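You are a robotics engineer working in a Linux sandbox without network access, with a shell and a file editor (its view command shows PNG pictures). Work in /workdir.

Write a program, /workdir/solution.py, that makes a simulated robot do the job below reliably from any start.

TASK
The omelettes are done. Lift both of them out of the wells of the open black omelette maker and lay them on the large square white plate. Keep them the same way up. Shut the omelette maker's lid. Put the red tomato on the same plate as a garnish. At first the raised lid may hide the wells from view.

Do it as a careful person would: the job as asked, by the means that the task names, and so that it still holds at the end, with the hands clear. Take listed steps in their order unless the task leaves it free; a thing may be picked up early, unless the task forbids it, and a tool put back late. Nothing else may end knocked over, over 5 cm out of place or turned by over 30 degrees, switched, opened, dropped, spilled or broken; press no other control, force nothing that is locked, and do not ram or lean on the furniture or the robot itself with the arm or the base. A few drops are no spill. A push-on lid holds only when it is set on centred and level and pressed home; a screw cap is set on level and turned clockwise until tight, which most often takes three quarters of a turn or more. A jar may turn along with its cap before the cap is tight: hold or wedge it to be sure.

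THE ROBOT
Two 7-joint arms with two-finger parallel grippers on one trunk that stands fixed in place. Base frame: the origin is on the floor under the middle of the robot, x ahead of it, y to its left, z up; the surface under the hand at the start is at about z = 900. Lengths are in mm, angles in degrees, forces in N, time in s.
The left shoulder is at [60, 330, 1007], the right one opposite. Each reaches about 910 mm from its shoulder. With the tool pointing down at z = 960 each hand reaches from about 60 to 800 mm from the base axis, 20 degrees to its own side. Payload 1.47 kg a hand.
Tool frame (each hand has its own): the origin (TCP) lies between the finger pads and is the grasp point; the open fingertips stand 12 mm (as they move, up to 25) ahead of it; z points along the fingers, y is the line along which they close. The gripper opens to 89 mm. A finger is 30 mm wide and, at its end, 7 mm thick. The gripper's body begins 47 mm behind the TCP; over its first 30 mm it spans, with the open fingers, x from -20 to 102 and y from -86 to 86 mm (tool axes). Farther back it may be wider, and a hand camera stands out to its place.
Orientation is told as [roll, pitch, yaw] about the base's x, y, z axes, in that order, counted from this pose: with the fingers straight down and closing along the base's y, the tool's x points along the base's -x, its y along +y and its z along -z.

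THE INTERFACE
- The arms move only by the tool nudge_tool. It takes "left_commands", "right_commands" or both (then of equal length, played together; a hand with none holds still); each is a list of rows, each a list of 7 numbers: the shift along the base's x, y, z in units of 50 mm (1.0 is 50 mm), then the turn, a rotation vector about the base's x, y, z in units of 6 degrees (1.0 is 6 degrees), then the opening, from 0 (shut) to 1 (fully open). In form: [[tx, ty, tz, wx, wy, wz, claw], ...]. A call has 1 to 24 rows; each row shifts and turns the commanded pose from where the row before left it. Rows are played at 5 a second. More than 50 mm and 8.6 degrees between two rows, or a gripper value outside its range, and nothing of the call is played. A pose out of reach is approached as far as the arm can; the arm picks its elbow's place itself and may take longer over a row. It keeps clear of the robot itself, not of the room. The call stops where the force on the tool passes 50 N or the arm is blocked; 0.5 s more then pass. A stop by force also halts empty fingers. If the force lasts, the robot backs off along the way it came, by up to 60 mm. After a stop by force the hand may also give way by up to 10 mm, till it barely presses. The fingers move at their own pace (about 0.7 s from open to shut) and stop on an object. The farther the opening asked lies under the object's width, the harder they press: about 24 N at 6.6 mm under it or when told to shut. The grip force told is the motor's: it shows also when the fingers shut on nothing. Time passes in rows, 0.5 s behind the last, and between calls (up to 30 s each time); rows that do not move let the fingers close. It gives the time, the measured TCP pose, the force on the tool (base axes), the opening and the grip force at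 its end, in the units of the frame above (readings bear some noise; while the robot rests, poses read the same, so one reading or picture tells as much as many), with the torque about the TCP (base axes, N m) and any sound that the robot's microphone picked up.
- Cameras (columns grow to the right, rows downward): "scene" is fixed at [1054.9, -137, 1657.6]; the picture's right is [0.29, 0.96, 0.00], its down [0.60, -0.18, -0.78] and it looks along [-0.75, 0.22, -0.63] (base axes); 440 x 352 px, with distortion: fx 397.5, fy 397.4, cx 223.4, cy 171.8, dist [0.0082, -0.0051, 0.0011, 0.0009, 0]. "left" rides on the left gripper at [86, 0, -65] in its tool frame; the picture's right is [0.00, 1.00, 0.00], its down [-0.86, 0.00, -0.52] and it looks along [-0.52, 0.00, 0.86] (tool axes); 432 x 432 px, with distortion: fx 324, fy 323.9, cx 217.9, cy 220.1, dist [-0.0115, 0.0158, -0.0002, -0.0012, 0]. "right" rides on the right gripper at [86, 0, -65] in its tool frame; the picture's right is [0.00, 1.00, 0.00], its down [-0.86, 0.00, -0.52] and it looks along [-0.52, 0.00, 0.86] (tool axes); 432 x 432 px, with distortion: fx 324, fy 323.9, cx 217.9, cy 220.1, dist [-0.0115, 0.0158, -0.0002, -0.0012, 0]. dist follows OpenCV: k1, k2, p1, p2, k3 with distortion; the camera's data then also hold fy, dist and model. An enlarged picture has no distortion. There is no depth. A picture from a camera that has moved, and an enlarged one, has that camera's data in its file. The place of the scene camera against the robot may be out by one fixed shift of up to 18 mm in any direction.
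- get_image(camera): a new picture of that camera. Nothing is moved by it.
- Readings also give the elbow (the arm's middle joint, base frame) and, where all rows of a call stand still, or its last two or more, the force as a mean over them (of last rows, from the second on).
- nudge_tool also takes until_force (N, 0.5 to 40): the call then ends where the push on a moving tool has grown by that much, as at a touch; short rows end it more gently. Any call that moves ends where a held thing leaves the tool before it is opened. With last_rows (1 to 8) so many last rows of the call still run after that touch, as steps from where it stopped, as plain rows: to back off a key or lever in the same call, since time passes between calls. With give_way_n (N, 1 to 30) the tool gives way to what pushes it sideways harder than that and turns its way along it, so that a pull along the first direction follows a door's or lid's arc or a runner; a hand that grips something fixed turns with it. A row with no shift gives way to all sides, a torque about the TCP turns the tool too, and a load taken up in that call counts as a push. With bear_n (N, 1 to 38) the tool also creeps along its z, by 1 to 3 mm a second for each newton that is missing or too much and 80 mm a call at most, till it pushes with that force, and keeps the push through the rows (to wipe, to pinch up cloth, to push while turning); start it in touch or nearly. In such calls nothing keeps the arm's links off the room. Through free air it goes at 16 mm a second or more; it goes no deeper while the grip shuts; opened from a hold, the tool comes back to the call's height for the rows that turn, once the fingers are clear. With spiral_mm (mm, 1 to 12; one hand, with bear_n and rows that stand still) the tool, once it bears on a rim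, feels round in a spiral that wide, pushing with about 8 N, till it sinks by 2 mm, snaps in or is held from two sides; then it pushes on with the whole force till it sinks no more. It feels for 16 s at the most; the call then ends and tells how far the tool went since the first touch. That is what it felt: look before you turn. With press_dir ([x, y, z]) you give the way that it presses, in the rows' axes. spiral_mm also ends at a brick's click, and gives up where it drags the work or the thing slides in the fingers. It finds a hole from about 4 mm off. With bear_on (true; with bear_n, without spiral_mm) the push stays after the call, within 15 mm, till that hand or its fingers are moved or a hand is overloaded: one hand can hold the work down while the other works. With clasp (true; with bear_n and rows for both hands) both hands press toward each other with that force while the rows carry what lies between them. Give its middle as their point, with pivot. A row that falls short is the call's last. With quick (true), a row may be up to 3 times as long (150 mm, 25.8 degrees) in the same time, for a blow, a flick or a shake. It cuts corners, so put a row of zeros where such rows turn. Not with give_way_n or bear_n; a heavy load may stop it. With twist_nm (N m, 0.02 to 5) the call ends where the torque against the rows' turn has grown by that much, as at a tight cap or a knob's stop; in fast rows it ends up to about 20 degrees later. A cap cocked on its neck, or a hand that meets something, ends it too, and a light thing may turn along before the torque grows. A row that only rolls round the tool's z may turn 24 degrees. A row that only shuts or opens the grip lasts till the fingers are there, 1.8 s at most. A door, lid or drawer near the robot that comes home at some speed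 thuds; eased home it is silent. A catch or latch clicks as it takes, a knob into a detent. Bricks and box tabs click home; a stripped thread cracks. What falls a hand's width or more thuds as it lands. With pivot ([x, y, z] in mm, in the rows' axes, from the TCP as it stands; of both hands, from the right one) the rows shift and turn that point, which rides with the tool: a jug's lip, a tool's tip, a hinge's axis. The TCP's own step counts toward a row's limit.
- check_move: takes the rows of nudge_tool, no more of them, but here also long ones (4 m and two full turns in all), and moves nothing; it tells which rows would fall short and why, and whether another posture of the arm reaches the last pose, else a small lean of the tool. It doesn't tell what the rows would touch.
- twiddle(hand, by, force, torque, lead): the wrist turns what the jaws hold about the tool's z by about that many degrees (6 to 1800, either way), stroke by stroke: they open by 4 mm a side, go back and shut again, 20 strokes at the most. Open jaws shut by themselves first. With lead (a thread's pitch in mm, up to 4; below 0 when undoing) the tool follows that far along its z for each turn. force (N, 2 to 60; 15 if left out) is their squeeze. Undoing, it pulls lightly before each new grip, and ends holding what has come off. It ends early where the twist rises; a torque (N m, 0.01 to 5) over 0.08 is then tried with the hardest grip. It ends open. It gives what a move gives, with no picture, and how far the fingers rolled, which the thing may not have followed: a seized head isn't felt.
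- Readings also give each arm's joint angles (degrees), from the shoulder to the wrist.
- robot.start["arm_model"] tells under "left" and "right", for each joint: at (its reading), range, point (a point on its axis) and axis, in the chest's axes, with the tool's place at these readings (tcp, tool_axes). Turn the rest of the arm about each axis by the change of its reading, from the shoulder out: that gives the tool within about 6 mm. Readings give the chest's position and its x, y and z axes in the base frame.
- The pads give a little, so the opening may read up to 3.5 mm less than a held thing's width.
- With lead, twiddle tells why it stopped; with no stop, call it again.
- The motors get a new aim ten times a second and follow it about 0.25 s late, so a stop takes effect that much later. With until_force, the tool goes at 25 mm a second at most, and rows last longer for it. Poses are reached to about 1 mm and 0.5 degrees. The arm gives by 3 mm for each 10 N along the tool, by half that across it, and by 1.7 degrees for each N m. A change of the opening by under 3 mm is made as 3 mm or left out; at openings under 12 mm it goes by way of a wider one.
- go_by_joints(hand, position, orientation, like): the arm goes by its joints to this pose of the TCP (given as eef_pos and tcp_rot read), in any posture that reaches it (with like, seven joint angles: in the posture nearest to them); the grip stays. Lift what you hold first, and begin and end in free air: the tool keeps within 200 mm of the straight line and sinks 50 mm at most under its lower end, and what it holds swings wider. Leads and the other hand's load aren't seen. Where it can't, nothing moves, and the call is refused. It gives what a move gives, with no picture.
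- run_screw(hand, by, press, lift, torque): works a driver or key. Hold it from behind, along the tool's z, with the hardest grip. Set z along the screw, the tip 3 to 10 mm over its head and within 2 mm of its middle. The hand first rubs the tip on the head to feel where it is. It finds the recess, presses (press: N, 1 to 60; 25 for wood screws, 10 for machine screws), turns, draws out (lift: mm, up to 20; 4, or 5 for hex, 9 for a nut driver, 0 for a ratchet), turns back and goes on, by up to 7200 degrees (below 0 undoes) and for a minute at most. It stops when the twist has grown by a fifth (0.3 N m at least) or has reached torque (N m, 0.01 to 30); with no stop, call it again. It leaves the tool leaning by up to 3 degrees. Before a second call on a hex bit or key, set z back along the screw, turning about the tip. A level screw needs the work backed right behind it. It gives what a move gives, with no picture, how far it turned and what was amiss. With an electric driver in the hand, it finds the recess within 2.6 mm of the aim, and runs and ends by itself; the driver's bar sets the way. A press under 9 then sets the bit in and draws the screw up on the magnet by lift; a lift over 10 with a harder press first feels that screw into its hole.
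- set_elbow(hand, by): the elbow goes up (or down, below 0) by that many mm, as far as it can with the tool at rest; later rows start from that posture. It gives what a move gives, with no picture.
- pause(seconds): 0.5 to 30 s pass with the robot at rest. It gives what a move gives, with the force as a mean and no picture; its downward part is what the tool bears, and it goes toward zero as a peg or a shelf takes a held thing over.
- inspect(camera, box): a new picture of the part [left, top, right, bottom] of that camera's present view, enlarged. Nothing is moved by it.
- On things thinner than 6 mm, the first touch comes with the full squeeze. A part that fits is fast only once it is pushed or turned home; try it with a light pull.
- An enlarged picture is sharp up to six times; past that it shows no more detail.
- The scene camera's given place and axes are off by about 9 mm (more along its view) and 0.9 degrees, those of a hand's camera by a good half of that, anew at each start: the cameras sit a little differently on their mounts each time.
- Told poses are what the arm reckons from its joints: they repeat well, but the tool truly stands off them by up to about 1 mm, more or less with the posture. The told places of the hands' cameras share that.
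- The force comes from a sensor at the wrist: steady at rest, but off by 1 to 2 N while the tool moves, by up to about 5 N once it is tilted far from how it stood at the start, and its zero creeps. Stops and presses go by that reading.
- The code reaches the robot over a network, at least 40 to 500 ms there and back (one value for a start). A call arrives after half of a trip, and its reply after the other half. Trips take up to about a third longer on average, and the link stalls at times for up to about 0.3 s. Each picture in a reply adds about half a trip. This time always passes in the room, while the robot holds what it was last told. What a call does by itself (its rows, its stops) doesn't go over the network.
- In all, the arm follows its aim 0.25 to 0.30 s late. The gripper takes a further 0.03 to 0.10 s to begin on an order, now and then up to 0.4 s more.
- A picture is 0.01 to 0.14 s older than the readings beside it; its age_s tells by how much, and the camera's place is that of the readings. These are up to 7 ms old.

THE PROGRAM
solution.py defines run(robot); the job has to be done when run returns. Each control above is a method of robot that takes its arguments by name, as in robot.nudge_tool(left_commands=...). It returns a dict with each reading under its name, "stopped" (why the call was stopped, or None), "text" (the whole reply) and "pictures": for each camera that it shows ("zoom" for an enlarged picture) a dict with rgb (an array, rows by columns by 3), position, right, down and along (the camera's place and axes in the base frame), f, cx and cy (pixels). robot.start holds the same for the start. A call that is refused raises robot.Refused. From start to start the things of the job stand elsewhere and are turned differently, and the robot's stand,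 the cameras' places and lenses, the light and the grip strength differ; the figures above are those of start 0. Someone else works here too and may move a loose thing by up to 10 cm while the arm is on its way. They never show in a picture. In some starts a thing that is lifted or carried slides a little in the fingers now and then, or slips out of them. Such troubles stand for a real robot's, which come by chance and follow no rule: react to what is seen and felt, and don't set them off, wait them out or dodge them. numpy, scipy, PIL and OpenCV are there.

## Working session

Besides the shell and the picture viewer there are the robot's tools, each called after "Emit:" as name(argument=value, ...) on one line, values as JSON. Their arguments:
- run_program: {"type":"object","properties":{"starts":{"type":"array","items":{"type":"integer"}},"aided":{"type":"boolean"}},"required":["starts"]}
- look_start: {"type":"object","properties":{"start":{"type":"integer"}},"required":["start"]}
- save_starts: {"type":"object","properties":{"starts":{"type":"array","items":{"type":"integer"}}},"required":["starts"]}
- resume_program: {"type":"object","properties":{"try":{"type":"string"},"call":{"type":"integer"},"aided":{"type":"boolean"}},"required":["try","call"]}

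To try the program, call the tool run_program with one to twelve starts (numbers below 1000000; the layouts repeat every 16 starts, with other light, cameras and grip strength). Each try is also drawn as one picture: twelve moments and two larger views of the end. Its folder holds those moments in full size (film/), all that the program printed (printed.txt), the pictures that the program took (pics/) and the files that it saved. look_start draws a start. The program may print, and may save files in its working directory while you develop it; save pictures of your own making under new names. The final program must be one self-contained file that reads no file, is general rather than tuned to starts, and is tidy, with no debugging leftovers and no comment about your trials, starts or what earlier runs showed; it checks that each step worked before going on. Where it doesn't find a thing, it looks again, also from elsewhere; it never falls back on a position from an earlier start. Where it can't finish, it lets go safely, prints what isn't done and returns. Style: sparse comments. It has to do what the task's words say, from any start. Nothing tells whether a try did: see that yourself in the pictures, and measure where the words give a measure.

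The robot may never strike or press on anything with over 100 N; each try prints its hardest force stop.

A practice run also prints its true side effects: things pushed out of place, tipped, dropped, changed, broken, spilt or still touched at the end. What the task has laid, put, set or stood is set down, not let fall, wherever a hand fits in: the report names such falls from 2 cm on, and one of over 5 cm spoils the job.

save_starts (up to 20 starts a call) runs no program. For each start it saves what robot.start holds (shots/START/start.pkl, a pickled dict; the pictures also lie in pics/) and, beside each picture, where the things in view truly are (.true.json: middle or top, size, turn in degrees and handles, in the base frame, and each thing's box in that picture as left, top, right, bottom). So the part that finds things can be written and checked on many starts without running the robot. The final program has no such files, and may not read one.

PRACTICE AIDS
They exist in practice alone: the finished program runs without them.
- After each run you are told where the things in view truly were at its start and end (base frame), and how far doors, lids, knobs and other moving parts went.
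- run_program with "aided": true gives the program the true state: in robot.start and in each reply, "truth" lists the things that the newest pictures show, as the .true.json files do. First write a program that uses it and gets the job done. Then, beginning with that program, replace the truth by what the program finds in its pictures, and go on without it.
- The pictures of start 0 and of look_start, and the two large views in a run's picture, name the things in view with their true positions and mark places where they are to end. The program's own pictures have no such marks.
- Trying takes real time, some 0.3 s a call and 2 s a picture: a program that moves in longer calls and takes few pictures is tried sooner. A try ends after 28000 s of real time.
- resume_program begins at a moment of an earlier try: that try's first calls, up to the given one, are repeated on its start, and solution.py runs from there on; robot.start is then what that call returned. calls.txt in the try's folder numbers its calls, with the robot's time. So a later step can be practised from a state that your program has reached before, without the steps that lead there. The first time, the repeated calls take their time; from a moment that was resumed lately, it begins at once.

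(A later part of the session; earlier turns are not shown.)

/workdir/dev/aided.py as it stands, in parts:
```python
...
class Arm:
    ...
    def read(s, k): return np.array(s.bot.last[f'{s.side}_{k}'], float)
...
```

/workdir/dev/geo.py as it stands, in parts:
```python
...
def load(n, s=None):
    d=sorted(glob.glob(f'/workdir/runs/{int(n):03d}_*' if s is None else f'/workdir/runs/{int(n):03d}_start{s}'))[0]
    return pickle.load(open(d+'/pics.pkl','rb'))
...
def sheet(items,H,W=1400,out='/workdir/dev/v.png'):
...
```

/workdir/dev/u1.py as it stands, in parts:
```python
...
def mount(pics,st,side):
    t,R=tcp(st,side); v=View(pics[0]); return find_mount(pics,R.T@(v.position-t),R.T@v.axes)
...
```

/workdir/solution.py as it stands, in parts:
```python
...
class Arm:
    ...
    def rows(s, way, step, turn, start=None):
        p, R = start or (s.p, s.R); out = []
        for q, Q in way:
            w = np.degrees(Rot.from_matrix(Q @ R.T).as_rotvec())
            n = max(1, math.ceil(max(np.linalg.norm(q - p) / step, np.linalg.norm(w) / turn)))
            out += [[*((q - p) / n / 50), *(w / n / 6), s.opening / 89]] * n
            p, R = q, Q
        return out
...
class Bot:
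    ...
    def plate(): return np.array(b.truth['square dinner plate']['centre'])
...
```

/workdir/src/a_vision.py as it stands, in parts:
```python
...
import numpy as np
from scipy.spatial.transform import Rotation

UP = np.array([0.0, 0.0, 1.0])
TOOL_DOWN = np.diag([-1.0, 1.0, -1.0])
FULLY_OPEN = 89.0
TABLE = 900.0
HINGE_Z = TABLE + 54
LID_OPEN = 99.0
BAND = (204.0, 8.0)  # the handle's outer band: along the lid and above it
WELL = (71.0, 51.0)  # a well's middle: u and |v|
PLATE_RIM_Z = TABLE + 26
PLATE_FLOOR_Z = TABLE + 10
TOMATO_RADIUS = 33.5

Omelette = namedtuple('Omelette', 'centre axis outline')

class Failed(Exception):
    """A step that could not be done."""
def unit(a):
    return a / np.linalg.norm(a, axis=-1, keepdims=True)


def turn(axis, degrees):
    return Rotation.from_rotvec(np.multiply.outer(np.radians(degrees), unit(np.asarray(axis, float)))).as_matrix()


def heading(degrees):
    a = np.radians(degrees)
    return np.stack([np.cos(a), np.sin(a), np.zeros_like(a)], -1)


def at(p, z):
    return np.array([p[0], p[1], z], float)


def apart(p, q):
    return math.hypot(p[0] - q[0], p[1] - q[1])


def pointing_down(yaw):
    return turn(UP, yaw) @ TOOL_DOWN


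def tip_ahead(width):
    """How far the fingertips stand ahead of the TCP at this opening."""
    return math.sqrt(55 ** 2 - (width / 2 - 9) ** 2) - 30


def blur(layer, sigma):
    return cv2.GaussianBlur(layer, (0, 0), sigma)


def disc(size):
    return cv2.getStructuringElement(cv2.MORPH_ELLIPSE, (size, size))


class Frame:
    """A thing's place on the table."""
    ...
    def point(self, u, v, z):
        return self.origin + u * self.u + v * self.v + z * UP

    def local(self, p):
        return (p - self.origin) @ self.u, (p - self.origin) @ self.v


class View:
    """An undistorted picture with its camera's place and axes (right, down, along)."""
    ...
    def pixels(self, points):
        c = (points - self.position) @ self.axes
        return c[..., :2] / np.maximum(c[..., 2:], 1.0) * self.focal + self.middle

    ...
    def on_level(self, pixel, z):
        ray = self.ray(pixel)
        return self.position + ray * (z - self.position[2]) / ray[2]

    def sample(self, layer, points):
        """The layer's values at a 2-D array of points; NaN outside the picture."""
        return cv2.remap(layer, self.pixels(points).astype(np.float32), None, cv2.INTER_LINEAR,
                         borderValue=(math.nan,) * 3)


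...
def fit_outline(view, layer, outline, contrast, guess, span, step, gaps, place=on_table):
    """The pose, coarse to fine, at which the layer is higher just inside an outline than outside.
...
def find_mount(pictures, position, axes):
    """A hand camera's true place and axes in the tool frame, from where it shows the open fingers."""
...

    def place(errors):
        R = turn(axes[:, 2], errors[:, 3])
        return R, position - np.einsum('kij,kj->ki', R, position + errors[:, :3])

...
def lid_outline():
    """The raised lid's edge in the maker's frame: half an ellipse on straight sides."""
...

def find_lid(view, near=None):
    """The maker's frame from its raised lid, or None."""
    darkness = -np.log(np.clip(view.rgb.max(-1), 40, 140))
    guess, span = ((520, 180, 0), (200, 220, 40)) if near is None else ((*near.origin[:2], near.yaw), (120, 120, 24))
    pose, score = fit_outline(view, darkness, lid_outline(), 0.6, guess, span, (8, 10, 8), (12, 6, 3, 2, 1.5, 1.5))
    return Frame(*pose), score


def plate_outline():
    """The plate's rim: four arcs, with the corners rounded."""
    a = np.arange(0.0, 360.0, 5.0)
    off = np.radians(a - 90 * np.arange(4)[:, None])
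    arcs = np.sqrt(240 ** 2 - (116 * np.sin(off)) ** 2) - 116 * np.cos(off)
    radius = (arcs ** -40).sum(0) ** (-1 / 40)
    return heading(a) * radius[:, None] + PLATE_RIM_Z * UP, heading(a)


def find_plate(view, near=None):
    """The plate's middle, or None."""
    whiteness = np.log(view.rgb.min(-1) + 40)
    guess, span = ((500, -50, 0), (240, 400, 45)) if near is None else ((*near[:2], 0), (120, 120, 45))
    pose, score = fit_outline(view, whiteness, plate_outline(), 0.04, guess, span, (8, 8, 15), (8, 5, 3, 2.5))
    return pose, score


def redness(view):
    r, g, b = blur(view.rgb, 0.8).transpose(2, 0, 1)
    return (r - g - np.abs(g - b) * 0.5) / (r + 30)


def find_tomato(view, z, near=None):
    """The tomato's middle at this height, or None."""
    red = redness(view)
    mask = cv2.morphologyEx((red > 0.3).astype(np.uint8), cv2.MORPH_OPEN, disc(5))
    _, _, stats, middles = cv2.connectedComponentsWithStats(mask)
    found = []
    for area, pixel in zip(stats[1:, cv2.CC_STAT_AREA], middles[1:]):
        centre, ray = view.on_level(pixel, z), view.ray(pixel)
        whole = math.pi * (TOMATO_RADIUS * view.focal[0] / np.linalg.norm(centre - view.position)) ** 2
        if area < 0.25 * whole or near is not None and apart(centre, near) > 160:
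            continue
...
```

View /workdir/dev/v.png

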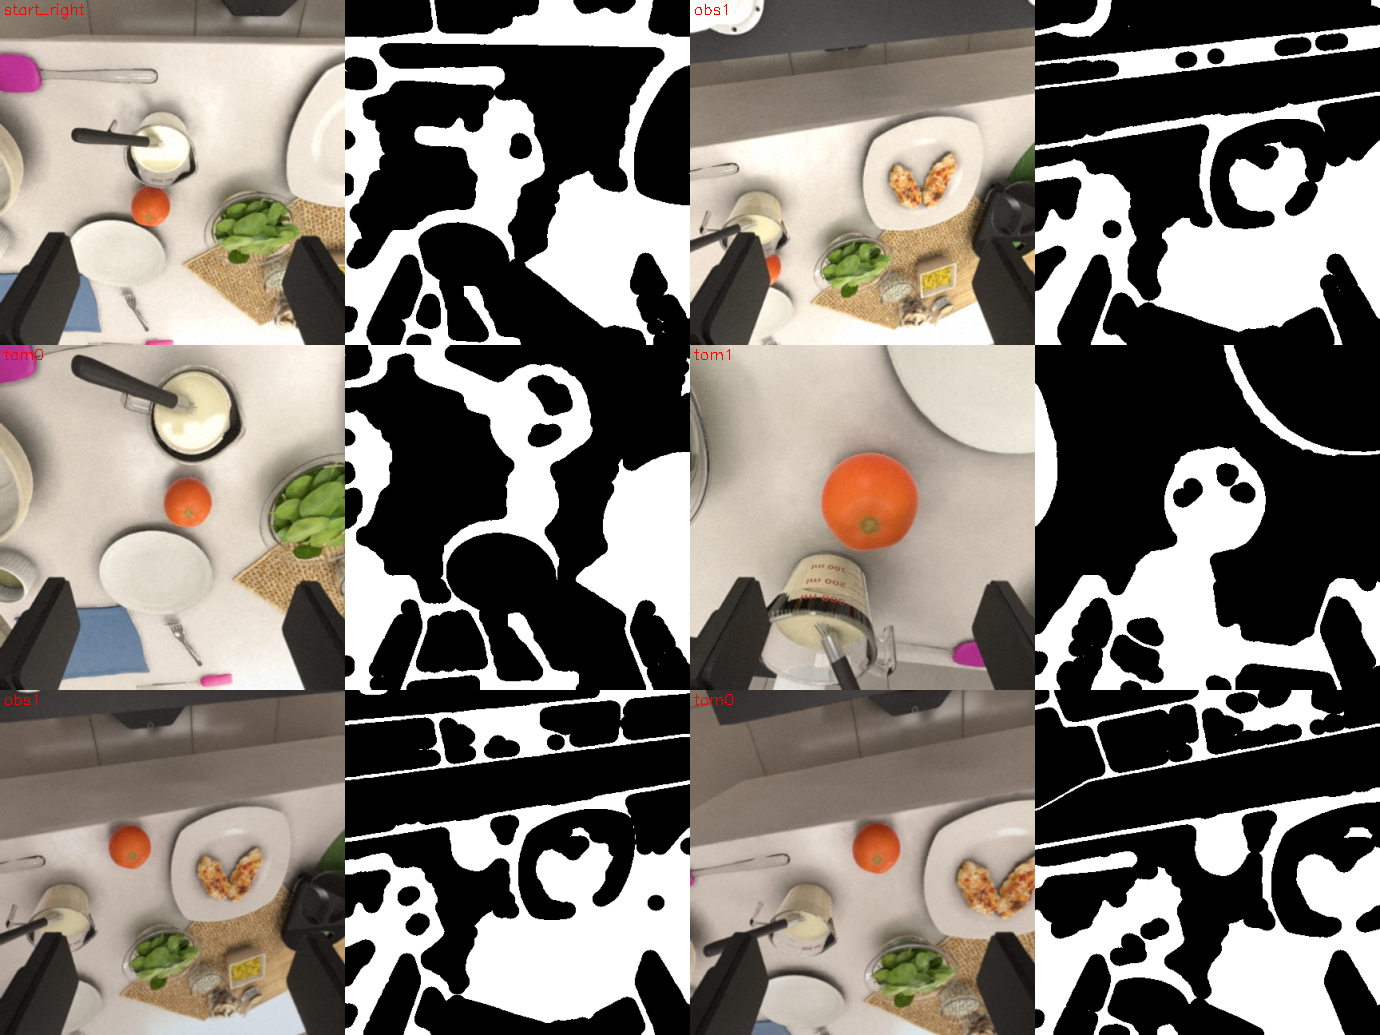

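```bash
cd /workdir; python - <<'EOF'
s=open('src/a_vision.py').read()
s=s[:s.index('def find_lid(')]+'''def find_lid(view, near=None):
    """The maker's frame, from its raised lid, or None."""
    darkness = -np.log(np.clip(view.rgb.max(-1), 40, 140))
    guess, span = ((520, 180, 0), (200, 220, 40)) if near is None else ((*near.origin[:2], near.yaw), (120, 120, 24))
    pose, score = fit_outline(view, darkness, lid_outline(), 0.6, guess, span, (8, 10, 8), (12, 6, 3, 2, 1.5, 1.5))
    return Frame(*pose) if score > 0.4 else None


def plate_rim(angles):
    """The rim's distance from the plate's middle: four arcs, with the corners rounded."""
    off = np.radians(np.subtract.outer(angles, 90 * np.arange(4)))
    arcs = np.sqrt(240 ** 2 - (116 * np.sin(off)) ** 2) - 116 * np.cos(off)
    return (arcs ** -40).sum(-1) ** (-1 / 40)


def find_plate(view, near=None, needed=0.75):
    """The square plate's middle, or None."""
    angles = np.arange(0.0, 360.0, 5.0)
    outline = heading(angles) * plate_rim(angles)[:, None] + PLATE_RIM_Z * UP, heading(angles)
    whiteness = np.log(view.rgb.min(-1) + 40)
    guess, span = ((500, -50, 0), (240, 400, 45)) if near is None else ((*near[:2], 0), (120, 120, 45))
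    pose, score = fit_outline(view, whiteness, outline, 0.04, guess, span, (8, 8, 15), (8, 5, 3, 2.5))
    return at(pose, 0) if score > needed else None


def redness(rgb):
    r, g, b = rgb.transpose(2, 0, 1)
    return (r - g - np.abs(g - b) / 2) / (r + 30)


def warmth(rgb):
    r, g, b = rgb.transpose(2, 0, 1)
    return np.where(r > g, r - b, 0) / (r + 40)


def opened(mask, size):
    return cv2.morphologyEx(mask.astype(np.uint8), cv2.MORPH_OPEN, disc(size))


def find_tomato(view, z):
    """The middle of a red ball of the tomato's size at this height, or None."""
    red = redness(blur(view.rgb, 0.8))
    _, _, stats, middles = cv2.connectedComponentsWithStats(opened(red > 0.3, 5))
    best, best_score = None, 0.55
    for area, pixel in zip(stats[1:, cv2.CC_STAT_AREA], middles[1:]):
        centre, ray = view.on_level(pixel, z), view.ray(pixel)
        whole = math.pi * (TOMATO_RADIUS * view.focal[0] / np.linalg.norm(centre - view.position)) ** 2
        if area < 0.25 * whole or ray[2] > -0.3:
            continue
        ring = turn(ray, np.arange(0.0, 360.0, 7.5)) @ unit(np.cross(ray, view.axes[:, 0]))
        pose, score = fit_outline(view, red, (TOMATO_RADIUS * ring + z * UP, ring), 0.2, (*centre[:2], 0),
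                                  (24, 24, 0), (3, 3, 1), (6, 4, 3, 3))
        if score > best_score:
            best, best_score = at(pose, z), score
    return best


def top_view(view, centre, reach):
    """The picture laid flat round this point at one pixel a millimetre, and each pixel's place."""
    ticks = np.arange(-reach, reach + 1.0)
    places = centre + np.stack([*np.meshgrid(ticks, ticks), np.zeros((len(ticks),) * 2)], -1)
    return np.nan_to_num(view.sample(blur(view.rgb, 0.8), places)), places


def find_omelettes(view, near):
    """The omelettes round this point and at its height, nearest first: bright on dark or warm on pale."""
    rgb, places = top_view(view, near, 190)
    red, warm = rgb[..., 0], warmth(rgb)
    masks = [(red > level) | (warm > 0.3) & (red > 80) for level in (150, 190, 230)]
    masks += [(blur(warm, 1.5) > level) & (red > 60) for level in np.arange(0.2, 0.6, 0.05)]
    found = []
    for mask in masks:
        for contour in cv2.findContours(opened(mask, 3), cv2.RETR_LIST, cv2.CHAIN_APPROX_NONE)[0]:
            m = cv2.moments(contour)
            if not 2600 < m['m00'] < 6400 or m['m00'] < 0.85 * cv2.contourArea(cv2.convexHull(contour)):
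                continue
            width, length = sorted(cv2.minAreaRect(contour)[1])
            inside = cv2.drawContours(np.zeros(mask.shape, np.uint8), [contour], 0, 1, -1) > 0
            centre = places[inside].mean(0)
            if (85 < length < 135 and 30 < width < 72 and np.median(warm[inside]) > 0.25
                    and np.median(redness(rgb)[inside]) < 0.3 and all(apart(centre, o.centre) > 25 for o in found)):
                axis = math.degrees(math.atan2(2 * m['mu11'], m['mu20'] - m['mu02'])) / 2
                found.append(Omelette(centre, axis))
    return sorted(found, key=lambda o: apart(o.centre, near))


def egg_on_plate(view, plate):
    """Every square millimetre of omelette on the plate, as an offset from the plate's middle."""
    rgb, places = top_view(view, at(plate, PLATE_RIM_Z - 2), 115)
    offsets = places - plate
    within = np.hypot(offsets[..., 0], offsets[..., 1]) < 115
    warm = warmth(rgb)
    tomato = cv2.dilate(opened(redness(rgb) > 0.3, 15), disc(11)) > 0
    egg = cv2.morphologyEx(opened(warm > np.percentile(warm[within], 35) + 0.11, 3), cv2.MORPH_CLOSE, disc(7))
    return offsets[(opened((egg > 0) & within & ~tomato, 7) > 0)][:, :2]


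def free_spot(egg, wish, yaw, half_length, radius, limit):
    """The offset and yaw nearest the wished ones at which a thing lies on the plate clear of the egg."""
    ticks = np.arange(-120.0, 121.0, 6.0)
    taken = cKDTree(np.vstack([egg, [[1e3, 1e3]]]))
    spots = wish + np.array(list(itertools.product(ticks, ticks)))
    options = []
    for change in (0, -20, 20, -40, 40):
        spines = spots[:, None] + np.linspace(-half_length, half_length, 5)[:, None] * heading(yaw + change)[:2]
        clearance = taken.query(spines)[0].min(1) - radius
        beyond = np.maximum(np.linalg.norm(spines, axis=-1).max(1) - limit, 0)
        cost = np.linalg.norm(spots - wish, axis=1) + abs(change) / 2 + 8 * np.maximum(4 - clearance, 0) + 20 * beyond
        options.append((cost.min(), at(spots[cost.argmin()], 0), yaw + change))
    return min(options, key=lambda option: option[0])[1:]


class Clutter:
    """Where things may stand round the tomato: the places that no view shows as bare table."""

    def __init__(self, views, tomato):
        self.maps = []
        for view in views:
            shade = np.log(blur(view.rgb, 1.0) + 40)
            edges = np.hypot(*np.gradient(shade, axis=(0, 1))).max(-1) > 0.025
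            radius = (TOMATO_RADIUS + 8) * view.focal[0] / np.linalg.norm(tomato - view.position)
            hidden = cv2.circle(np.zeros(edges.shape, np.uint8), view.pixels(tomato).astype(int).tolist(),
                                int(radius), 1, -1) > 0
            busy = blur(cv2.morphologyEx((edges & ~hidden).astype(np.float32), cv2.MORPH_CLOSE, disc(21)), 4)
            self.maps.append((view, np.where(hidden, np.float32('nan'), busy)))

    def share(self, points):
        seen = [view.sample(busy, points[None])[0] for view, busy in self.maps]
        return float(np.nan_to_num(np.fmin.reduce(seen), nan=0.3).mean())

    def yaws(self, tcp):
        """The hand's yaws at this place, those with the most room first."""
        fingers = [(x, s * y, z) for x in (-18, 0, 18) for s in (-1, 1) for y, z in ((48, 12), (58, 10), (66, -20))]
        body = [(x, y, z) for x in (-20, 20, 60, 100) for y in (-86, -43, 0, 43, 86) for z in (-47, -90)]

        def cost(yaw):
            R = pointing_down(yaw)
            return sum(self.share(tcp + np.array(part) @ R.T) for part in (fingers, body)) + abs(yaw + 90) / 1800

        return sorted(range(-15, -256, -15), key=cost)
'''
s=s.replace("from scipy.spatial.transform","from scipy.spatial import cKDTree\nfrom scipy.spatial.transform").replace("'centre axis outline'","'centre axis'")
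s=s.replace("""    def place(errors):
        R = turn""","""    def place(errors):
        R = turn""")
open('src/a_vision.py','w').write(s)
EOF
cat > dev/u4.py <<'EOF'
from u2 import *
A=pickle.load(open('/tmp/A.pkl','rb'))
def tr(V,n,name): return [t for t in V[n].truth if t['name']==name]
items=[]
for s,V in A.items():
    out=[]
    for n in('overview','Ahover','Bhover','Aplaced','Bplaced'):
        T=[np.array(t['centre']) for t in tr(V,n,'omelette')]; near=V[n].on_level(np.array([216,200.]),951 if 'pl' not in n else 922)
        F=find_omelettes(V[n],near)
        out.append(n[:3]+' '+' '.join('%s %.0f'%(min((o.centre-t for t in T),key=np.linalg.norm)[:2],o.axis) for o in F))
    print(s,'|'.join(out))
    out=[]
    for n in('obs0','obs1','obs2'):
        pl=find_plate(V[n]); e=egg_on_plate(V[n],pl); out.append('%d r%.0f'%(len(e),np.linalg.norm(e,axis=1).max() if len(e) else 0))
        if n=='obs1': out.append(str(free_spot(e,np.array([-42,0]),-90,0,27,50))); out.append(str(free_spot(e[e[:,1]<-5],np.array([18,36]),160,32,25,75)))
    t=find_tomato(V['tom0'],934); C=Clutter([V['obs1'],V['tom0']],t)
    print('    ',out,C.yaws(at(t,941))[:5])
EOF
cd dev; python u4.py
```

```text
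7 ove [3.4 0.6] 24 [ 2.1 -1.2] -50|Aho [3.4 0.9] 24|Bho [ 2.4 -1.7] -50|Apl [2.1 0.1] 24|Bpl [ 1.  -0.4] -22
     ['0 r0', '11389 r79', '(array([-48.,  -6.,   0.]), -90)', '(array([18., 36.,  0.]), 160)', '9609 r77'] [-30, -15, -45, -135, -165]
1 ove [ 1.1 -0.6] -50 [1.3 0.2] 24|Aho [2.2 1.2] 24 [ 24.5 -86.2] 19|Bho [ 1.1 -1.5] -50|Apl [1.7 0.2] 22|Bpl [ 1.3 -1.1] -24 [1.9 0.3] 23
     ['0 r0', '11444 r78', '(array([-48.,  -6.,   0.]), -90)', '(array([18., 36.,  0.]), 160)', '9548 r78'] [-30, -45, -15, -60, -240]
2 ove [ 1.1 -1.7] -49 [1.6 0.2] 24|Aho [1.6 0.3] 24|Bho [ 0.7 -1.6] -50|Apl [0.6 0. ] 23|Bpl [ 0.7 -0.6] -23 [-2.3  0.9] 29
     ['0 r0', '11617 r79', '(array([-48.,  -6.,   0.]), -90)', '(array([18., 36.,  0.]), 160)', '12034 r85'] [-90, -15, -45, -75, -195]
3 ove [1.7 0.1] -50|Aho [-0.2  0.7] 27|Bho [ 1.4 -0.7] -50|Apl [2.3 1.7] 22|Bpl [1.8 0.1] -23 [0.3 1.5] 24
     ['0 r0', '11150 r77', '(array([-48.,  -6.,   0.]), -90)', '(array([18., 36.,  0.]), 160)', '8935 r77'] [-30, -60, -45, -15, -240]
4 ove [ 1.2 -1.5] -49 [ 1.9 -0. ] 24|Aho [2.1 0.6] 24|Bho [ 1.  -2.4] -49|Apl [1.7 0.2] 23|Bpl [ 2.3 -0.9] -25
     ['0 r0', '11287 r84', '(array([-48.,  -6.,   0.]), -90)', '(array([18., 36.,  0.]), 160)', '9849 r84'] [-90, -15, -45, -75, -60]
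5 ove [ 2.  -0.3] -50 [2.9 1. ] 24|Aho [2.6 1.7] 24|Bho [ 2.2 -1.6] -50|Apl [2. 2.] 22|Bpl [ 1.3 -0.2] -22 [2.2 1.9] 22
     ['0 r0', '11028 r78', '(array([-48.,  -6.,   0.]), -90)', '(array([18., 36.,  0.]), 160)', '9097 r78'] [-30, -15, -150, -45, -135]
11 ove [ 1.7 -0.5] -49 [2.7 0.7] 24|Aho [2.7 0.5] 24 [ 21.1 -86.5] 11|Bho [ 1.8 -1. ] -50|Apl [2.5 0.9] 23|Bpl [ 2.7 -0. ] -22 [3.2 1.3] 23
     ['0 r0', '11409 r79', '(array([-48.,  -6.,   0.]), -90)', '(array([18., 36.,  0.]), 160)', '9622 r79'] [-225, -195, -210, -180, -165]
```

```bash
cd /workdir; cat > dev/u5.py <<'EOF'
from u2 import *
A=pickle.load(open('/tmp/A.pkl','rb'))
items=[]
for s,n in[(3,'overview'),(3,'Ahover'),(1,'Ahover')]:
    v=A[s][n]; rgb,pl=top_view(v,v.on_level(np.array([216,200.]),951),130)
    r,g,b=rgb.transpose(2,0,1)
    items+=[(n,rgb),('warm',np.clip(warmth(rgb)*400,0,255)),('r-b+',np.clip((2*r-b),0,255)),('m',((r>150)|(warmth(rgb)>.3)&(r>80))*255.)]
sheet(items,345)
EOF
cd dev; python u5.py
```

```text
(no output)
```

View /workdir/dev/v.png

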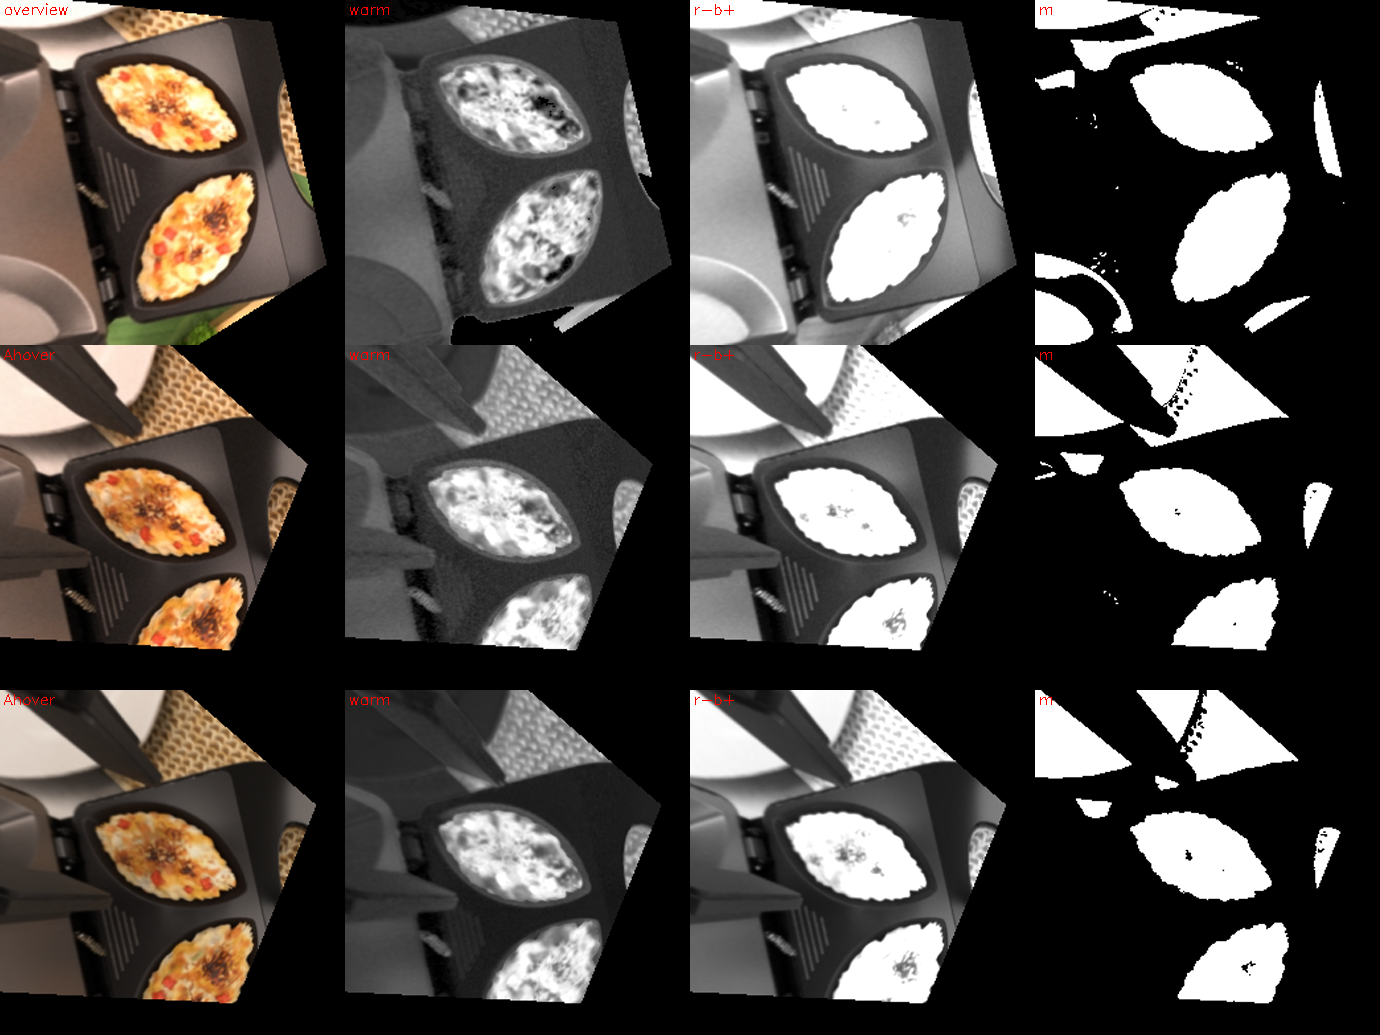

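```bash
cd /workdir; python - <<'EOF'
s=open('src/a_vision.py').read()
a=s.index('def find_omelettes('); b=s.index('def free_spot(')
s=s[:a]+'''def find_omelettes(view, near):
    """The whole omelettes round this point and at its height, nearest first: bright on dark or warm on pale."""
    rgb, places = top_view(view, near, 190)
    glow, warm, red = 2 * rgb[..., 0] - rgb[..., 2], warmth(rgb), redness(rgb)
    seen = cv2.erode(rgb.any(-1).astype(np.uint8), disc(7), borderValue=0) > 0
    masks = [glow > level for level in (170, 210, 250)]
    masks += [(blur(warm, 1.5) > level) & (glow > 100) for level in np.arange(0.2, 0.6, 0.05)]
    found = []
    for mask in masks:
        for contour in cv2.findContours(opened(mask, 3), cv2.RETR_LIST, cv2.CHAIN_APPROX_NONE)[0]:
            area = cv2.contourArea(contour)
            if not 2600 < area < 6400 or area < 0.85 * cv2.contourArea(cv2.convexHull(contour)):
                continue
            inside = cv2.drawContours(np.zeros(mask.shape, np.uint8), [contour], 0, 1, -1) > 0
            centre = places[inside].mean(0)
            spread, axes = np.linalg.eigh(np.cov(places[inside][:, :2].T))
            width, length = 4 * np.sqrt(spread)
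            shaped = 30 < width < 70 and 85 < length < 135 and seen[inside].all()
            coloured = np.median(warm[inside]) > 0.25 and np.median(red[inside]) < 0.3
            if shaped and coloured and all(apart(centre, o.centre) > 25 for o in found):
                found.append(Omelette(centre, math.degrees(math.atan2(axes[1, 1], axes[0, 1]))))
    return sorted(found, key=lambda o: apart(o.centre, near))


def egg_on_plate(view, plate):
    """Every square millimetre of omelette on the plate, as an offset from the plate's middle."""
    rgb, places = top_view(view, at(plate, PLATE_RIM_Z - 2), 115)
    offsets = (places - plate)[..., :2]
    within = np.linalg.norm(offsets, axis=-1) < 115
    warm = warmth(rgb)
    tomato = cv2.dilate(opened(redness(rgb) > 0.3, 15), disc(11)) > 0
    egg = cv2.morphologyEx(opened(warm > np.percentile(warm[within], 35) + 0.17, 3), cv2.MORPH_CLOSE, disc(7))
    return offsets[opened((egg > 0) & within & ~tomato, 7) > 0]


'''+s[b:]
open('src/a_vision.py','w').write(s)
EOF
cat > src/b_job.py <<'EOF'


class Arm:
    """One arm with its gripper and its camera."""

    def __init__(self, job, side):
        self.job, self.side = job, side
        self.opening = FULLY_OPEN
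        self.shoulder = np.add(job.state['chest position'], job.state['arm_model'][side]['point'][0])
        picture = job.state['pictures'][side]
        told = View(picture)
        self.told_mount = self.mount = self.R.T @ (told.position - self.p), self.R.T @ told.axes
        self.finger_pictures = []
        self.first_view = self.view(picture)

    def reading(self, name):
        return np.array(self.job.state[f'{self.side}_{name}'], float)

    p = property(lambda self: self.reading('eef_pos'))
    R = property(lambda self: Rotation.from_euler('xyz', self.reading('tcp_rot'), degrees=True).as_matrix() @ TOOL_DOWN)
    width = property(lambda self: float(self.reading('width')))
    grip = property(lambda self: float(self.reading('grip_force')))
    force = property(lambda self: self.reading('wrist_force'))
    tip = property(lambda self: self.p + self.R[:, 2] * tip_ahead(self.width))

    def view(self, picture):
        """The picture as taken from the present pose; the first few also tell how the camera is mounted."""
        if len(self.finger_pictures) < 5 and self.width > FULLY_OPEN - 1:
            self.finger_pictures.append(picture)
            *mount, score = find_mount(self.finger_pictures, *self.told_mount)
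            if score > 0.45:
                self.mount = mount
        return View(picture, self.p + self.R @ self.mount[0], self.R @ self.mount[1])

    def look(self):
        return self.view(self.job.robot.get_image(camera=self.side)['pictures'][self.side])

    def pose(self, p, yaw, roll=0):
        """The fingers down at this yaw, leaning outward as far as the arm's reach demands."""
        R = turn((1, 0, 0), roll) @ pointing_down(yaw)
        for lean in range(46):
            leaning = turn(np.cross(p - self.shoulder, UP), lean) @ R
            wrist = p - 247 * leaning[:, 2] - self.shoulder
            along = wrist @ leaning[:, 2]
            if math.hypot(along, math.sqrt(wrist @ wrist - along ** 2) - 76) <= 632:
                break
        return p, leaning

    def play(self, rows, **options):
        """Plays the rows and tells why they were stopped, if they were."""
        for first in range(0, len(rows), 24):
            commands = {self.side + '_commands': np.array(rows[first:first + 24], float).tolist()}
            self.job.state = self.job.robot.nudge_tool(**commands, **options)
            if self.job.state['stopped']:
                return self.job.state['stopped']
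        return None

    def move(self, *way, step=35, start=None, **options):
        (p, R), rows = start or (self.p, self.R), []
        for q, Q in way:
            spin = Rotation.from_matrix(Q @ R.T).as_rotvec(degrees=True)
            count = max(1, math.ceil(max(np.linalg.norm(q - p) / step, np.linalg.norm(spin) / min(7, step / 2))))
            rows += [[*((q - p) / count / 50), *(spin / count / 6), self.opening / FULLY_OPEN]] * count
            p, R = q, Q
        return self.play(rows, **options)

    def travel(self, *way, **options):
        """A move through free air, which has to arrive."""
        stopped = self.move(*way, **options)
        if stopped or np.linalg.norm(self.p - way[-1][0]) > 25:
            raise Failed(f'the {self.side} arm did not get through ({stopped or "out of reach"})')

    def shift(self, by, **options):
        return self.move((self.p + by, self.R), **options)

    def jaws(self, opening, rows=1, **options):
        self.opening = float(np.clip(opening, 0, FULLY_OPEN))
        return self.play([[0, 0, 0, 0, 0, 0, self.opening / FULLY_OPEN]] * rows, **options)

    def lower(self, pose, force, slack):
        """Goes down to a touch; goes on where that comes more than the slack above the pose and does not last."""
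        for _ in range(3):
            before = self.force[2]
            stopped = self.move(pose, step=3, until_force=force)
            if not stopped or self.p[2] - pose[0][2] < slack or self.force[2] - before > force:
                return

    def let_go(self):
        """Sets down whatever the fingers hold, and lifts them clear."""
        if self.grip > 0.8:
            self.move((at(self.p, min(self.p[2], TABLE + 27)), self.R), step=4, until_force=4)
        self.jaws(self.width + 20)
        self.move((at(self.p, max(self.p[2], TABLE + 190)), self.R), step=5, until_force=8)


class Job:
    def __init__(self, robot):
        self.robot, self.state = robot, robot.start
        self.left, self.right = Arm(self, 'left'), Arm(self, 'right')
        self.maker = self.plate = None
        self.egg = np.zeros((0, 2))
        self.served = []

    def by_maker(self, u, v, height, yaw):
        """A pose of the left hand, given in the maker's frame."""
        return self.left.pose(self.maker.point(u, v, TABLE + height), self.maker.yaw + yaw)

    def locate_lid(self):
        """Looks at the raised lid from behind and updates the maker's frame; False if it is not seen."""
        self.left.opening = FULLY_OPEN
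        for u, v in ((-190, 0), (-190, 0), (-230, -50), (-210, 60)):
            self.left.travel(self.by_maker(u, v, 360, 0))
            found = find_lid(self.left.look(), self.maker)
            if found:
                moved, self.maker = apart(found.origin, self.maker.origin), found
                if moved < 15:
                    return True
        return False

    def find_things(self):
        left, right = self.left, self.right
        self.plate = find_plate(right.first_view)
        for x, y in ((310, -90), (310, -230), (400, -150), (380, -330)):
            if self.plate is None:
                right.travel(right.pose(np.array([x, y, TABLE + 360]), 0))
                self.plate = find_plate(right.look())
        if self.plate is None:
            raise Failed('the square plate was not found')
        self.watch_plate()

        self.maker = find_lid(left.first_view)
        for x, y in ((290, 220), (250, 120), (340, 300), (380, 160)):
            if self.maker is None:
                left.travel(left.pose(np.array([x, y, TABLE + 380]), 0))
                self.maker = find_lid(left.look())
        if self.maker is None or not self.locate_lid():
            raise Failed('the open omelette maker was not found')

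    def watch_plate(self):
        """With the right hand's camera, updates the plate's place and the egg on it."""
        for x, y in ((-190, -190), (-190, -190), (-150, -130), (-110, -230)):
            pose = self.right.pose(at(self.plate + (x, y, 0), TABLE + 360), -5, roll=15)
            if np.linalg.norm(pose[0] - self.right.p) > 25:
                self.right.opening = FULLY_OPEN
                self.right.travel(pose)
            view = self.right.look()
            found = find_plate(view, self.plate)
            if found is not None:
                self.plate, self.egg = found, egg_on_plate(view, found)
                return view
        raise Failed('the square plate is no longer seen')

    def over_maker(self, p):
        u, v = self.maker.local(p)
        return -10 < u < 220 and abs(v) < 112

    def in_well(self, p):
        u, v = self.maker.local(p)
        return math.hypot(u - WELL[0], abs(v) - WELL[1]) < 18

    def omelette_height(self, p):
        """The height of an omelette's middle if it lies here."""
        if self.over_maker(p):
            return HINGE_Z + (-3 if self.in_well(p) else 9)
        out = apart(p, self.plate)
        return PLATE_FLOOR_Z + 11 + np.interp(out, (55, 110), (0, 14)) if out < 125 else TABLE + 14

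    def beside_lid(self):
        """Where the left hand passes between the wells and the plate."""
        return self.by_maker(75, -150, 140, 180)

    def hover(self, p, yaw, height):
        """Brings the left hand over this place, by way of the lid's side if need be."""
        way = [self.beside_lid()] if self.over_maker(p) != self.over_maker(self.left.p) else []
        u, v = self.maker.local(p)
        if abs(v) < 200 and u < 60:
            p = self.maker.point(60, v, 0)
        self.left.travel(*way, self.left.pose(at(p, TABLE + height), yaw))

    def sight_omelette(self, near, yaw):
        """Finds the unserved omelette nearest this place and measures it with the hand lined up over it."""
        def seen(place):
            found = find_omelettes(view, at(place, self.omelette_height(place)))
            return [o for o in found if all(apart(o.centre - self.plate, s) > 25 for s in self.served)]

        def yaw_along(axis):
            return (axis - self.maker.yaw - 100) % 180 + self.maker.yaw + 100 - 180 * (
                (axis - self.maker.yaw - 100) % 180 > 135)

        u, v = self.maker.u, self.maker.v
        for offset, height in ((0 * u, 125), (0 * u, 180), (50 * u - 60 * v, 190), (50 * u + 60 * v, 190), (-110 * v, 190)):
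            self.hover(near + offset, yaw, height)
            for _ in range(4):
                view = self.left.look()
                found = seen(near)
                found = found and seen(found[0].centre)
                if not found:
                    break
                near, wanted = found[0].centre, yaw_along(found[0].axis)
                lined_up = apart(near, self.left.p) < 12 and abs(wanted - yaw) < 10 and self.left.p[2] < TABLE + 135
                yaw = wanted
                if lined_up or not self.over_maker(near) and _:
                    return near, yaw
                self.hover(near, yaw, 125)
        raise Failed('an omelette was not found')

    def take_omelette(self, centre, yaw):
        """Slides the fingertips down the well's walls while they close, then lifts; False if nothing is held."""
        left, in_well = self.left, self.in_well(centre)
        left.opening = 56 if in_well else 68
        above = left.pose(at(centre, centre[2] + 11 + tip_ahead(left.opening)), yaw)
        left.travel(left.pose(at(centre, above[0][2] + 25), yaw))
        if left.move(above, step=5, until_force=6):
            left.shift(30 * UP)
            return False
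        opening = left.opening
        while opening >= 28 or opening >= 20 and left.grip < 3.3:
            left.jaws(opening, 5, bear_n=7 if in_well else 3)
            opening -= 4 if opening > 28 else 3
        left.move((at(left.p, max(left.p[2] + 36, PLATE_RIM_Z + 48)), left.R), step=8)
        return self.holds_omelette()

    def holds_omelette(self):
        """Tightens a slackening grip, and tells whether it holds."""
        if 0.7 < self.left.grip < 2 and self.left.opening > 18:
            self.left.jaws(self.left.opening - 3)
        return self.left.grip > 0.9

    def lay_omelette(self, side, yaw):
        """Carries the held omelette low to a free spot on the plate and sets it down."""
        left = self.left
        offset, end_yaw = free_spot(self.egg, np.array([18, 36 * side]), 180 - 20 * side, 32, 25, 75)
        carry_z, ahead = PLATE_RIM_Z + 22 + tip_ahead(left.width), tip_ahead(left.width)
        if self.over_maker(left.p):
            u = max(self.maker.local(left.p)[0], WELL[0])
            left.move(left.pose(self.maker.point(u, -135, left.p[2]), yaw), step=25)
        for _ in range(3):
            if not self.holds_omelette():
                return
            left.move(left.pose(at(self.plate + offset, carry_z), end_yaw), step=25)
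            before, found = self.plate, find_plate(self.right.look(), self.plate, needed=0.62)
            self.plate = before if found is None else found
            if apart(self.plate, before) < 8:
                break
        if self.holds_omelette():
            left.lower(left.pose(at(self.plate + offset, PLATE_FLOOR_Z + ahead), end_yaw), 1.2, 5)

    def serve_omelette(self, side):
        left = self.left
        near, yaw = self.maker.point(WELL[0], side * WELL[1], 0), self.maker.yaw + 180 - 35 * side
        egg_before = self.egg
        for _ in range(6):
            left.opening = 68
            near, yaw = self.sight_omelette(near, yaw)
            if self.take_omelette(near, yaw):
                self.lay_omelette(side, yaw)
            near, yaw = left.tip, math.degrees(math.atan2(-left.R[0, 1], left.R[1, 1])) % 360
            left.jaws(52)
            left.travel(left.pose(at(left.p, TABLE + 125), yaw))
            left.travel(self.beside_lid())
            self.watch_plate()
            if len(self.egg) - len(egg_before) > 2800 and np.linalg.norm(self.egg, axis=1).max() < 113:
                self.served.append(self.egg.mean(0))
                self.egg_area = len(self.egg)
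                return
        raise Failed('an omelette did not stay on the plate')

    def serve_omelettes(self):
        left = self.left
        left.travel(self.by_maker(-150, -30, 340, 90))
        left.look()
        left.travel(self.by_maker(-70, -30, 315, 180), self.by_maker(30, -20, 305, 180))
        left.look()
        left.travel(self.by_maker(65, -10, 240, 180), self.by_maker(68, 0, 160, 180), step=5, until_force=8)
        for side in (-1, 1):
            self.serve_omelette(side)
        left.travel(self.by_maker(-100, -230, 230, 143), self.by_maker(-190, -120, 340, 83))

    def at_handle(self, angle, lean, depth):
        """The pose that pinches the handle's band at this angle of the lid, with the fingers leaning outward."""
        maker = self.maker
        band = turn(maker.v, -angle) @ (BAND[0] * maker.u + BAND[1] * UP)
        R = turn(maker.v, -lean) @ pointing_down(maker.yaw + 90)
        return maker.point(0, 0, HINGE_Z) + band + R[:, 2] * (depth - tip_ahead(26)), R

    def lower_lid(self):
        """Takes the lid by its handle, since it would slam, and leads it down along its arc."""
        left = self.left
        left.opening = 50
        left.travel((self.maker.point(-150, 0, TABLE + 335), self.at_handle(LID_OPEN, 25, 0)[1]),
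                    self.at_handle(LID_OPEN, 55, -35))
        last = self.at_handle(LID_OPEN, 55, DEPTH)
        if not left.move(last, step=5, until_force=6):
            left.jaws(0)
            slack, idle = np.zeros(3), left.force
            for angle in (90, 80, 70, 60, 50, 40, 30, 20, 12):
                if left.width < 15:
                    break
                p, R = self.at_handle(angle, min(55, END_LEAN + (55 - END_LEAN) * (angle - 12) / 28), DEPTH)
                left.move((p + slack, R), step=12, start=last)
                last = p + slack, R
                outward = turn(self.maker.v, -angle) @ self.maker.u
                slack = slack + 0.4 * outward * np.clip((left.force - idle) @ outward, -10, 10)
            else:
                p, R = self.at_handle(-3, END_LEAN, DEPTH)
                left.move((p + slack, R), step=3, start=last, until_force=5)
            for opening in np.arange(left.width + 3, 44, 3):
                left.jaws(opening)
        left.shift(-60 * left.R[:, 2])

    def lid_rests_shut(self):
        """Feels for the handle's top, where it is with the lid shut."""
        left = self.left
        left.opening = 0
        above, R = self.at_handle(0, END_LEAN, -45)
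        left.travel((above, R))
        touched = left.move(self.at_handle(0, END_LEAN, 8), step=3, until_force=5)
        height = left.tip[2] - HINGE_Z
        left.travel((above, R))
        return bool(touched) and height < 20

    def shut_lid(self):
        left = self.left
        for _ in range(3):
            if self.locate_lid():
                self.lower_lid()
            if left.p[2] < TABLE + 200 and self.lid_rests_shut():
                left.opening = FULLY_OPEN
                left.travel(self.by_maker(20, 0, 230, 45), self.by_maker(-170, 60, 340, 0))
                return
            left.travel((at(left.p, TABLE + 340), left.R))
        raise Failed('the lid did not come to rest shut')

    def tomato_height(self, p):
        return (PLATE_FLOOR_Z - 1 if apart(p, self.plate) < 115 else TABLE) + TOMATO_RADIUS

    def see_tomato(self, view):
        found = find_tomato(view, TABLE + TOMATO_RADIUS)
        if found is not None and apart(found, self.plate) < 115:
            return find_tomato(view, self.tomato_height(found))
        return found

    def search_tomato(self):
        """Finds the tomato from the plate's lookout, or else from above the table to the right of the plate."""
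        right = self.right
        found = self.see_tomato(self.watch_plate())
        for x, y in ((-20, -300), (100, -220), (-120, -420), (60, -450), (0, -60)):
            if found is None:
                right.travel(right.pose(at(self.plate + (x, y, 0), TABLE + 330), -10))
                found = self.see_tomato(right.look())
        if found is None:
            raise Failed('the tomato was not found')
        return found

    def take_tomato(self, tomato, choice):
        """Grips the tomato from above. Gives the height at which its way to the plate is free, or None."""
        right, views = self.right, []
        for offset, height, yaw in (((-50, 0, 0), 300, -10), ((0, 0, 0), 250, -100)):
            right.travel(right.pose(at(tomato + offset, TABLE + height), yaw))
            views.append(right.look())
            found = self.see_tomato(views[-1])
            if found is None or apart(found, tomato) > 25:
                return None
            tomato = found
        clutter = Clutter(views, tomato)
        yaw = clutter.yaws(tomato + 7 * UP)[choice]
        right.travel(right.pose(at(tomato, TABLE + 215), yaw))
        for height in (105, 62):
            if right.move(right.pose(tomato + height * UP, yaw), step=5, until_force=5):
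                return None
            found = self.see_tomato(right.look())
            if found is None or apart(found, tomato) > 15:
                return None
            tomato = found
        if right.move(right.pose(tomato + 55 * UP, yaw), right.pose(tomato + 7 * UP, yaw), step=5, until_force=4):
            return None
        for opening in range(76, 57, -3):
            right.jaws(opening)
            if right.grip > 3.5:
                way = np.linspace(tomato, self.plate, 20)
                lane = [at(p + 35 * heading(a), TABLE + 60) for p in way for a in range(0, 360, 60)
                        if apart(p, self.plate) > 150 and apart(p, tomato) > 60]
                return TABLE + (165 if lane and clutter.share(np.array(lane)) > 0.15 else 86)
        return None

    def lay_tomato(self, carry_z):
        right = self.right
        offset, yaw = free_spot(self.egg, np.array([-42, 0]), -90, 0, 27, 50)
        right.move((at(right.p, carry_z), right.R), step=12)
        for _ in range(3):
            if right.grip < 1.5:
                return
            goal = self.plate + offset
            halfway = Rotation.from_matrix([right.R, pointing_down(yaw)]).mean().as_matrix()
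            right.move((at((right.p + goal) / 2, right.p[2]), halfway), right.pose(at(goal, right.p[2]), yaw), step=25)
            before, found = self.plate, find_plate(self.left.look(), self.plate, needed=0.62)
            self.plate = before if found is None or apart(found, before) < 12 else found
            if self.plate is before:
                break
        if right.grip > 1.5:
            right.move(right.pose(at(goal, TABLE + 75), yaw), step=12)
            right.lower(right.pose(at(goal, PLATE_FLOOR_Z + 25), yaw), 2, 18)

    def garnish(self):
        right = self.right
        for attempt in range(8):
            tomato = self.search_tomato()
            if apart(tomato, self.plate) < 75:
                return
            carry_z = self.take_tomato(tomato, attempt // 2)
            if carry_z:
                self.lay_tomato(carry_z)
            right.jaws(80 if carry_z else FULLY_OPEN)
            right.travel((at(right.p, max(right.p[2], TABLE + 215)), right.R))
            right.travel(right.pose(at(right.p, TABLE + 270), -120))
        raise Failed('the tomato did not stay on the plate')


DEPTH, END_LEAN = 12, 20


def run(robot):
    job = Job(robot)
    steps = [('finding the plate and the omelette maker', job.find_things),
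             ('laying both omelettes on the plate', job.serve_omelettes),
             ('shutting the lid', job.shut_lid),
             ('putting the tomato on the plate', job.garnish)]
    for done, (_, step) in enumerate(steps):
        try:
            step()
        except (Failed, robot.Refused) as trouble:
            print(f'Stopped: {trouble}. Not done: {"; ".join(name for name, _ in steps[done:])}.')
            job.left.let_go()
            job.right.let_go()
            return
    print('Both omelettes and the tomato are on the plate, and the lid is shut.')
EOF
cat > src/z_debug.py <<'EOF'


import pickle as _pk, sys as _sys, traceback as _tb
_run = run
class _Rec:
    def __init__(s, robot):
        s._r, s.start, s.Refused, s.log = robot, robot.start, robot.Refused, [('start', {}, robot.start, '')]
    def __getattr__(s, name):
        def f(**kw):
            who = '<'.join(fr.name for fr in _tb.extract_stack()[-2::-1] if fr.name not in ('play', 'move', 'run', '<module>', '_run'))
            r = getattr(s._r, name)(**kw)
            s.log.append((name, kw, r, '<'.join(who.split('<')[:3])))
            if r.get('stopped') and ('until_force' not in kw or 'left the tool' in r['stopped']): print(len(s.log) - 1, who.split('<')[:2], r['stopped'][:90])
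            if 'heard' in r.get('text', ''): print(len(s.log) - 1, who.split('<')[:2], 'heard', r['text'].split('heard')[1][:20].strip())
            return r
        return f
def run(robot):
    rec = _Rec(robot)
    try: _run(rec)
    finally: _pk.dump(rec.log, open('log.pkl', 'wb'))
EOF
cat > dev/build.sh <<'EOF'
#!/bin/bash
cd /workdir
if [ "$1" = final ]; then cat src/a_vision.py src/b_job.py > solution.py; else cat src/a_vision.py src/b_job.py $1 src/z_debug.py > solution.py; fi
python -m py_compile solution.py
EOF
chmod +x dev/build.sh; dev/build.sh; cd dev; python u4.py
```

```text
7 ove [2.9 0.6] -156 [ 2.  -1.2] 131|Aho [3.4 0.9] -156|Bho [ 2.4 -1.8] 131|Apl [2.1 0.1] -156|Bpl [ 1.  -0.4] 158
     ['0 r0', '10491 r77', '(array([-48.,  -6.,   0.]), -90)', '(array([18., 36.,  0.]), 160)', '8947 r77'] [-30, -15, -45, -135, -165]
1 ove [ 1.1 -0.6] 131 [1.5 0.3] -156|Aho [2.3 1.3] -156|Bho [ 1.1 -1.5] 130|Apl [1.6 0.2] -158|Bpl [ 0.3 -0.6] 157 [ 1.1 -0.2] -158
     ['0 r0', '10398 r77', '(array([-48.,  -6.,   0.]), -90)', '(array([18., 36.,  0.]), 160)', '8746 r77'] [-30, -45, -15, -60, -240]
2 ove [ 1.  -1.7] 131 [1.7 0.2] -156|Aho [1.6 0.3] -156|Bho [ 0.7 -1.7] 131|Apl [0.1 0.2] -157|Bpl [ 0.7 -0.6] 157 [0.5 1. ] -158
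     ['0 r0', '10558 r78', '(array([-48.,  -6.,   0.]), -90)', '(array([18., 36.,  0.]), 160)', '10869 r78'] [-90, -15, -45, -75, -195]
3 ove [2.3 1.6] -156 [ 1.8 -0.1] 130|Aho [1.9 1.4] -156|Bho [ 1.4 -0.9] 130|Apl [2.3 1.7] -158|Bpl [1.8 0.1] 157 [0.3 1.5] -156
     ['0 r0', '10191 r77', '(array([-48.,  -6.,   0.]), -90)', '(array([18., 36.,  0.]), 160)', '8186 r77'] [-30, -60, -45, -15, -240]
4 ove [ 1.2 -1.5] 131 [2.1 0. ] -156|Aho [2.1 0.6] -156|Bho [ 1.  -2.4] 131|Apl [1.5 0.4] -158|Bpl [ 2.3 -0.9] 155
     ['0 r0', '10416 r82', '(array([-48.,   0.,   0.]), -90)', '(array([18., 36.,  0.]), 160)', '9241 r82'] [-90, -15, -45, -75, -60]
5 ove [ 2.  -0.3] 130 [2.5 1.3] -156|Aho [2.6 1.7] -156|Bho [ 2.2 -1.6] 130|Apl [1.4 2.1] -158|Bpl [ 0.7 -0.1] 158 [2.5 1.4] -158
     ['0 r0', '10169 r77', '(array([-48.,  -6.,   0.]), -90)', '(array([18., 36.,  0.]), 160)', '8472 r77'] [-30, -15, -150, -45, -135]
11 ove [ 1.6 -0.6] 131 [2.7 0.8] -156|Aho [2.8 0.6] -156|Bho [ 1.8 -1.1] 131|Apl [1.8 1. ] -157|Bpl [1.5 0.4] 158 [2.3 0.7] -157
     ['0 r0', '10532 r77', '(array([-48.,  -6.,   0.]), -90)', '(array([18., 36.,  0.]), 160)', '8960 r78'] [-225, -195, -210, -180, -165]
```

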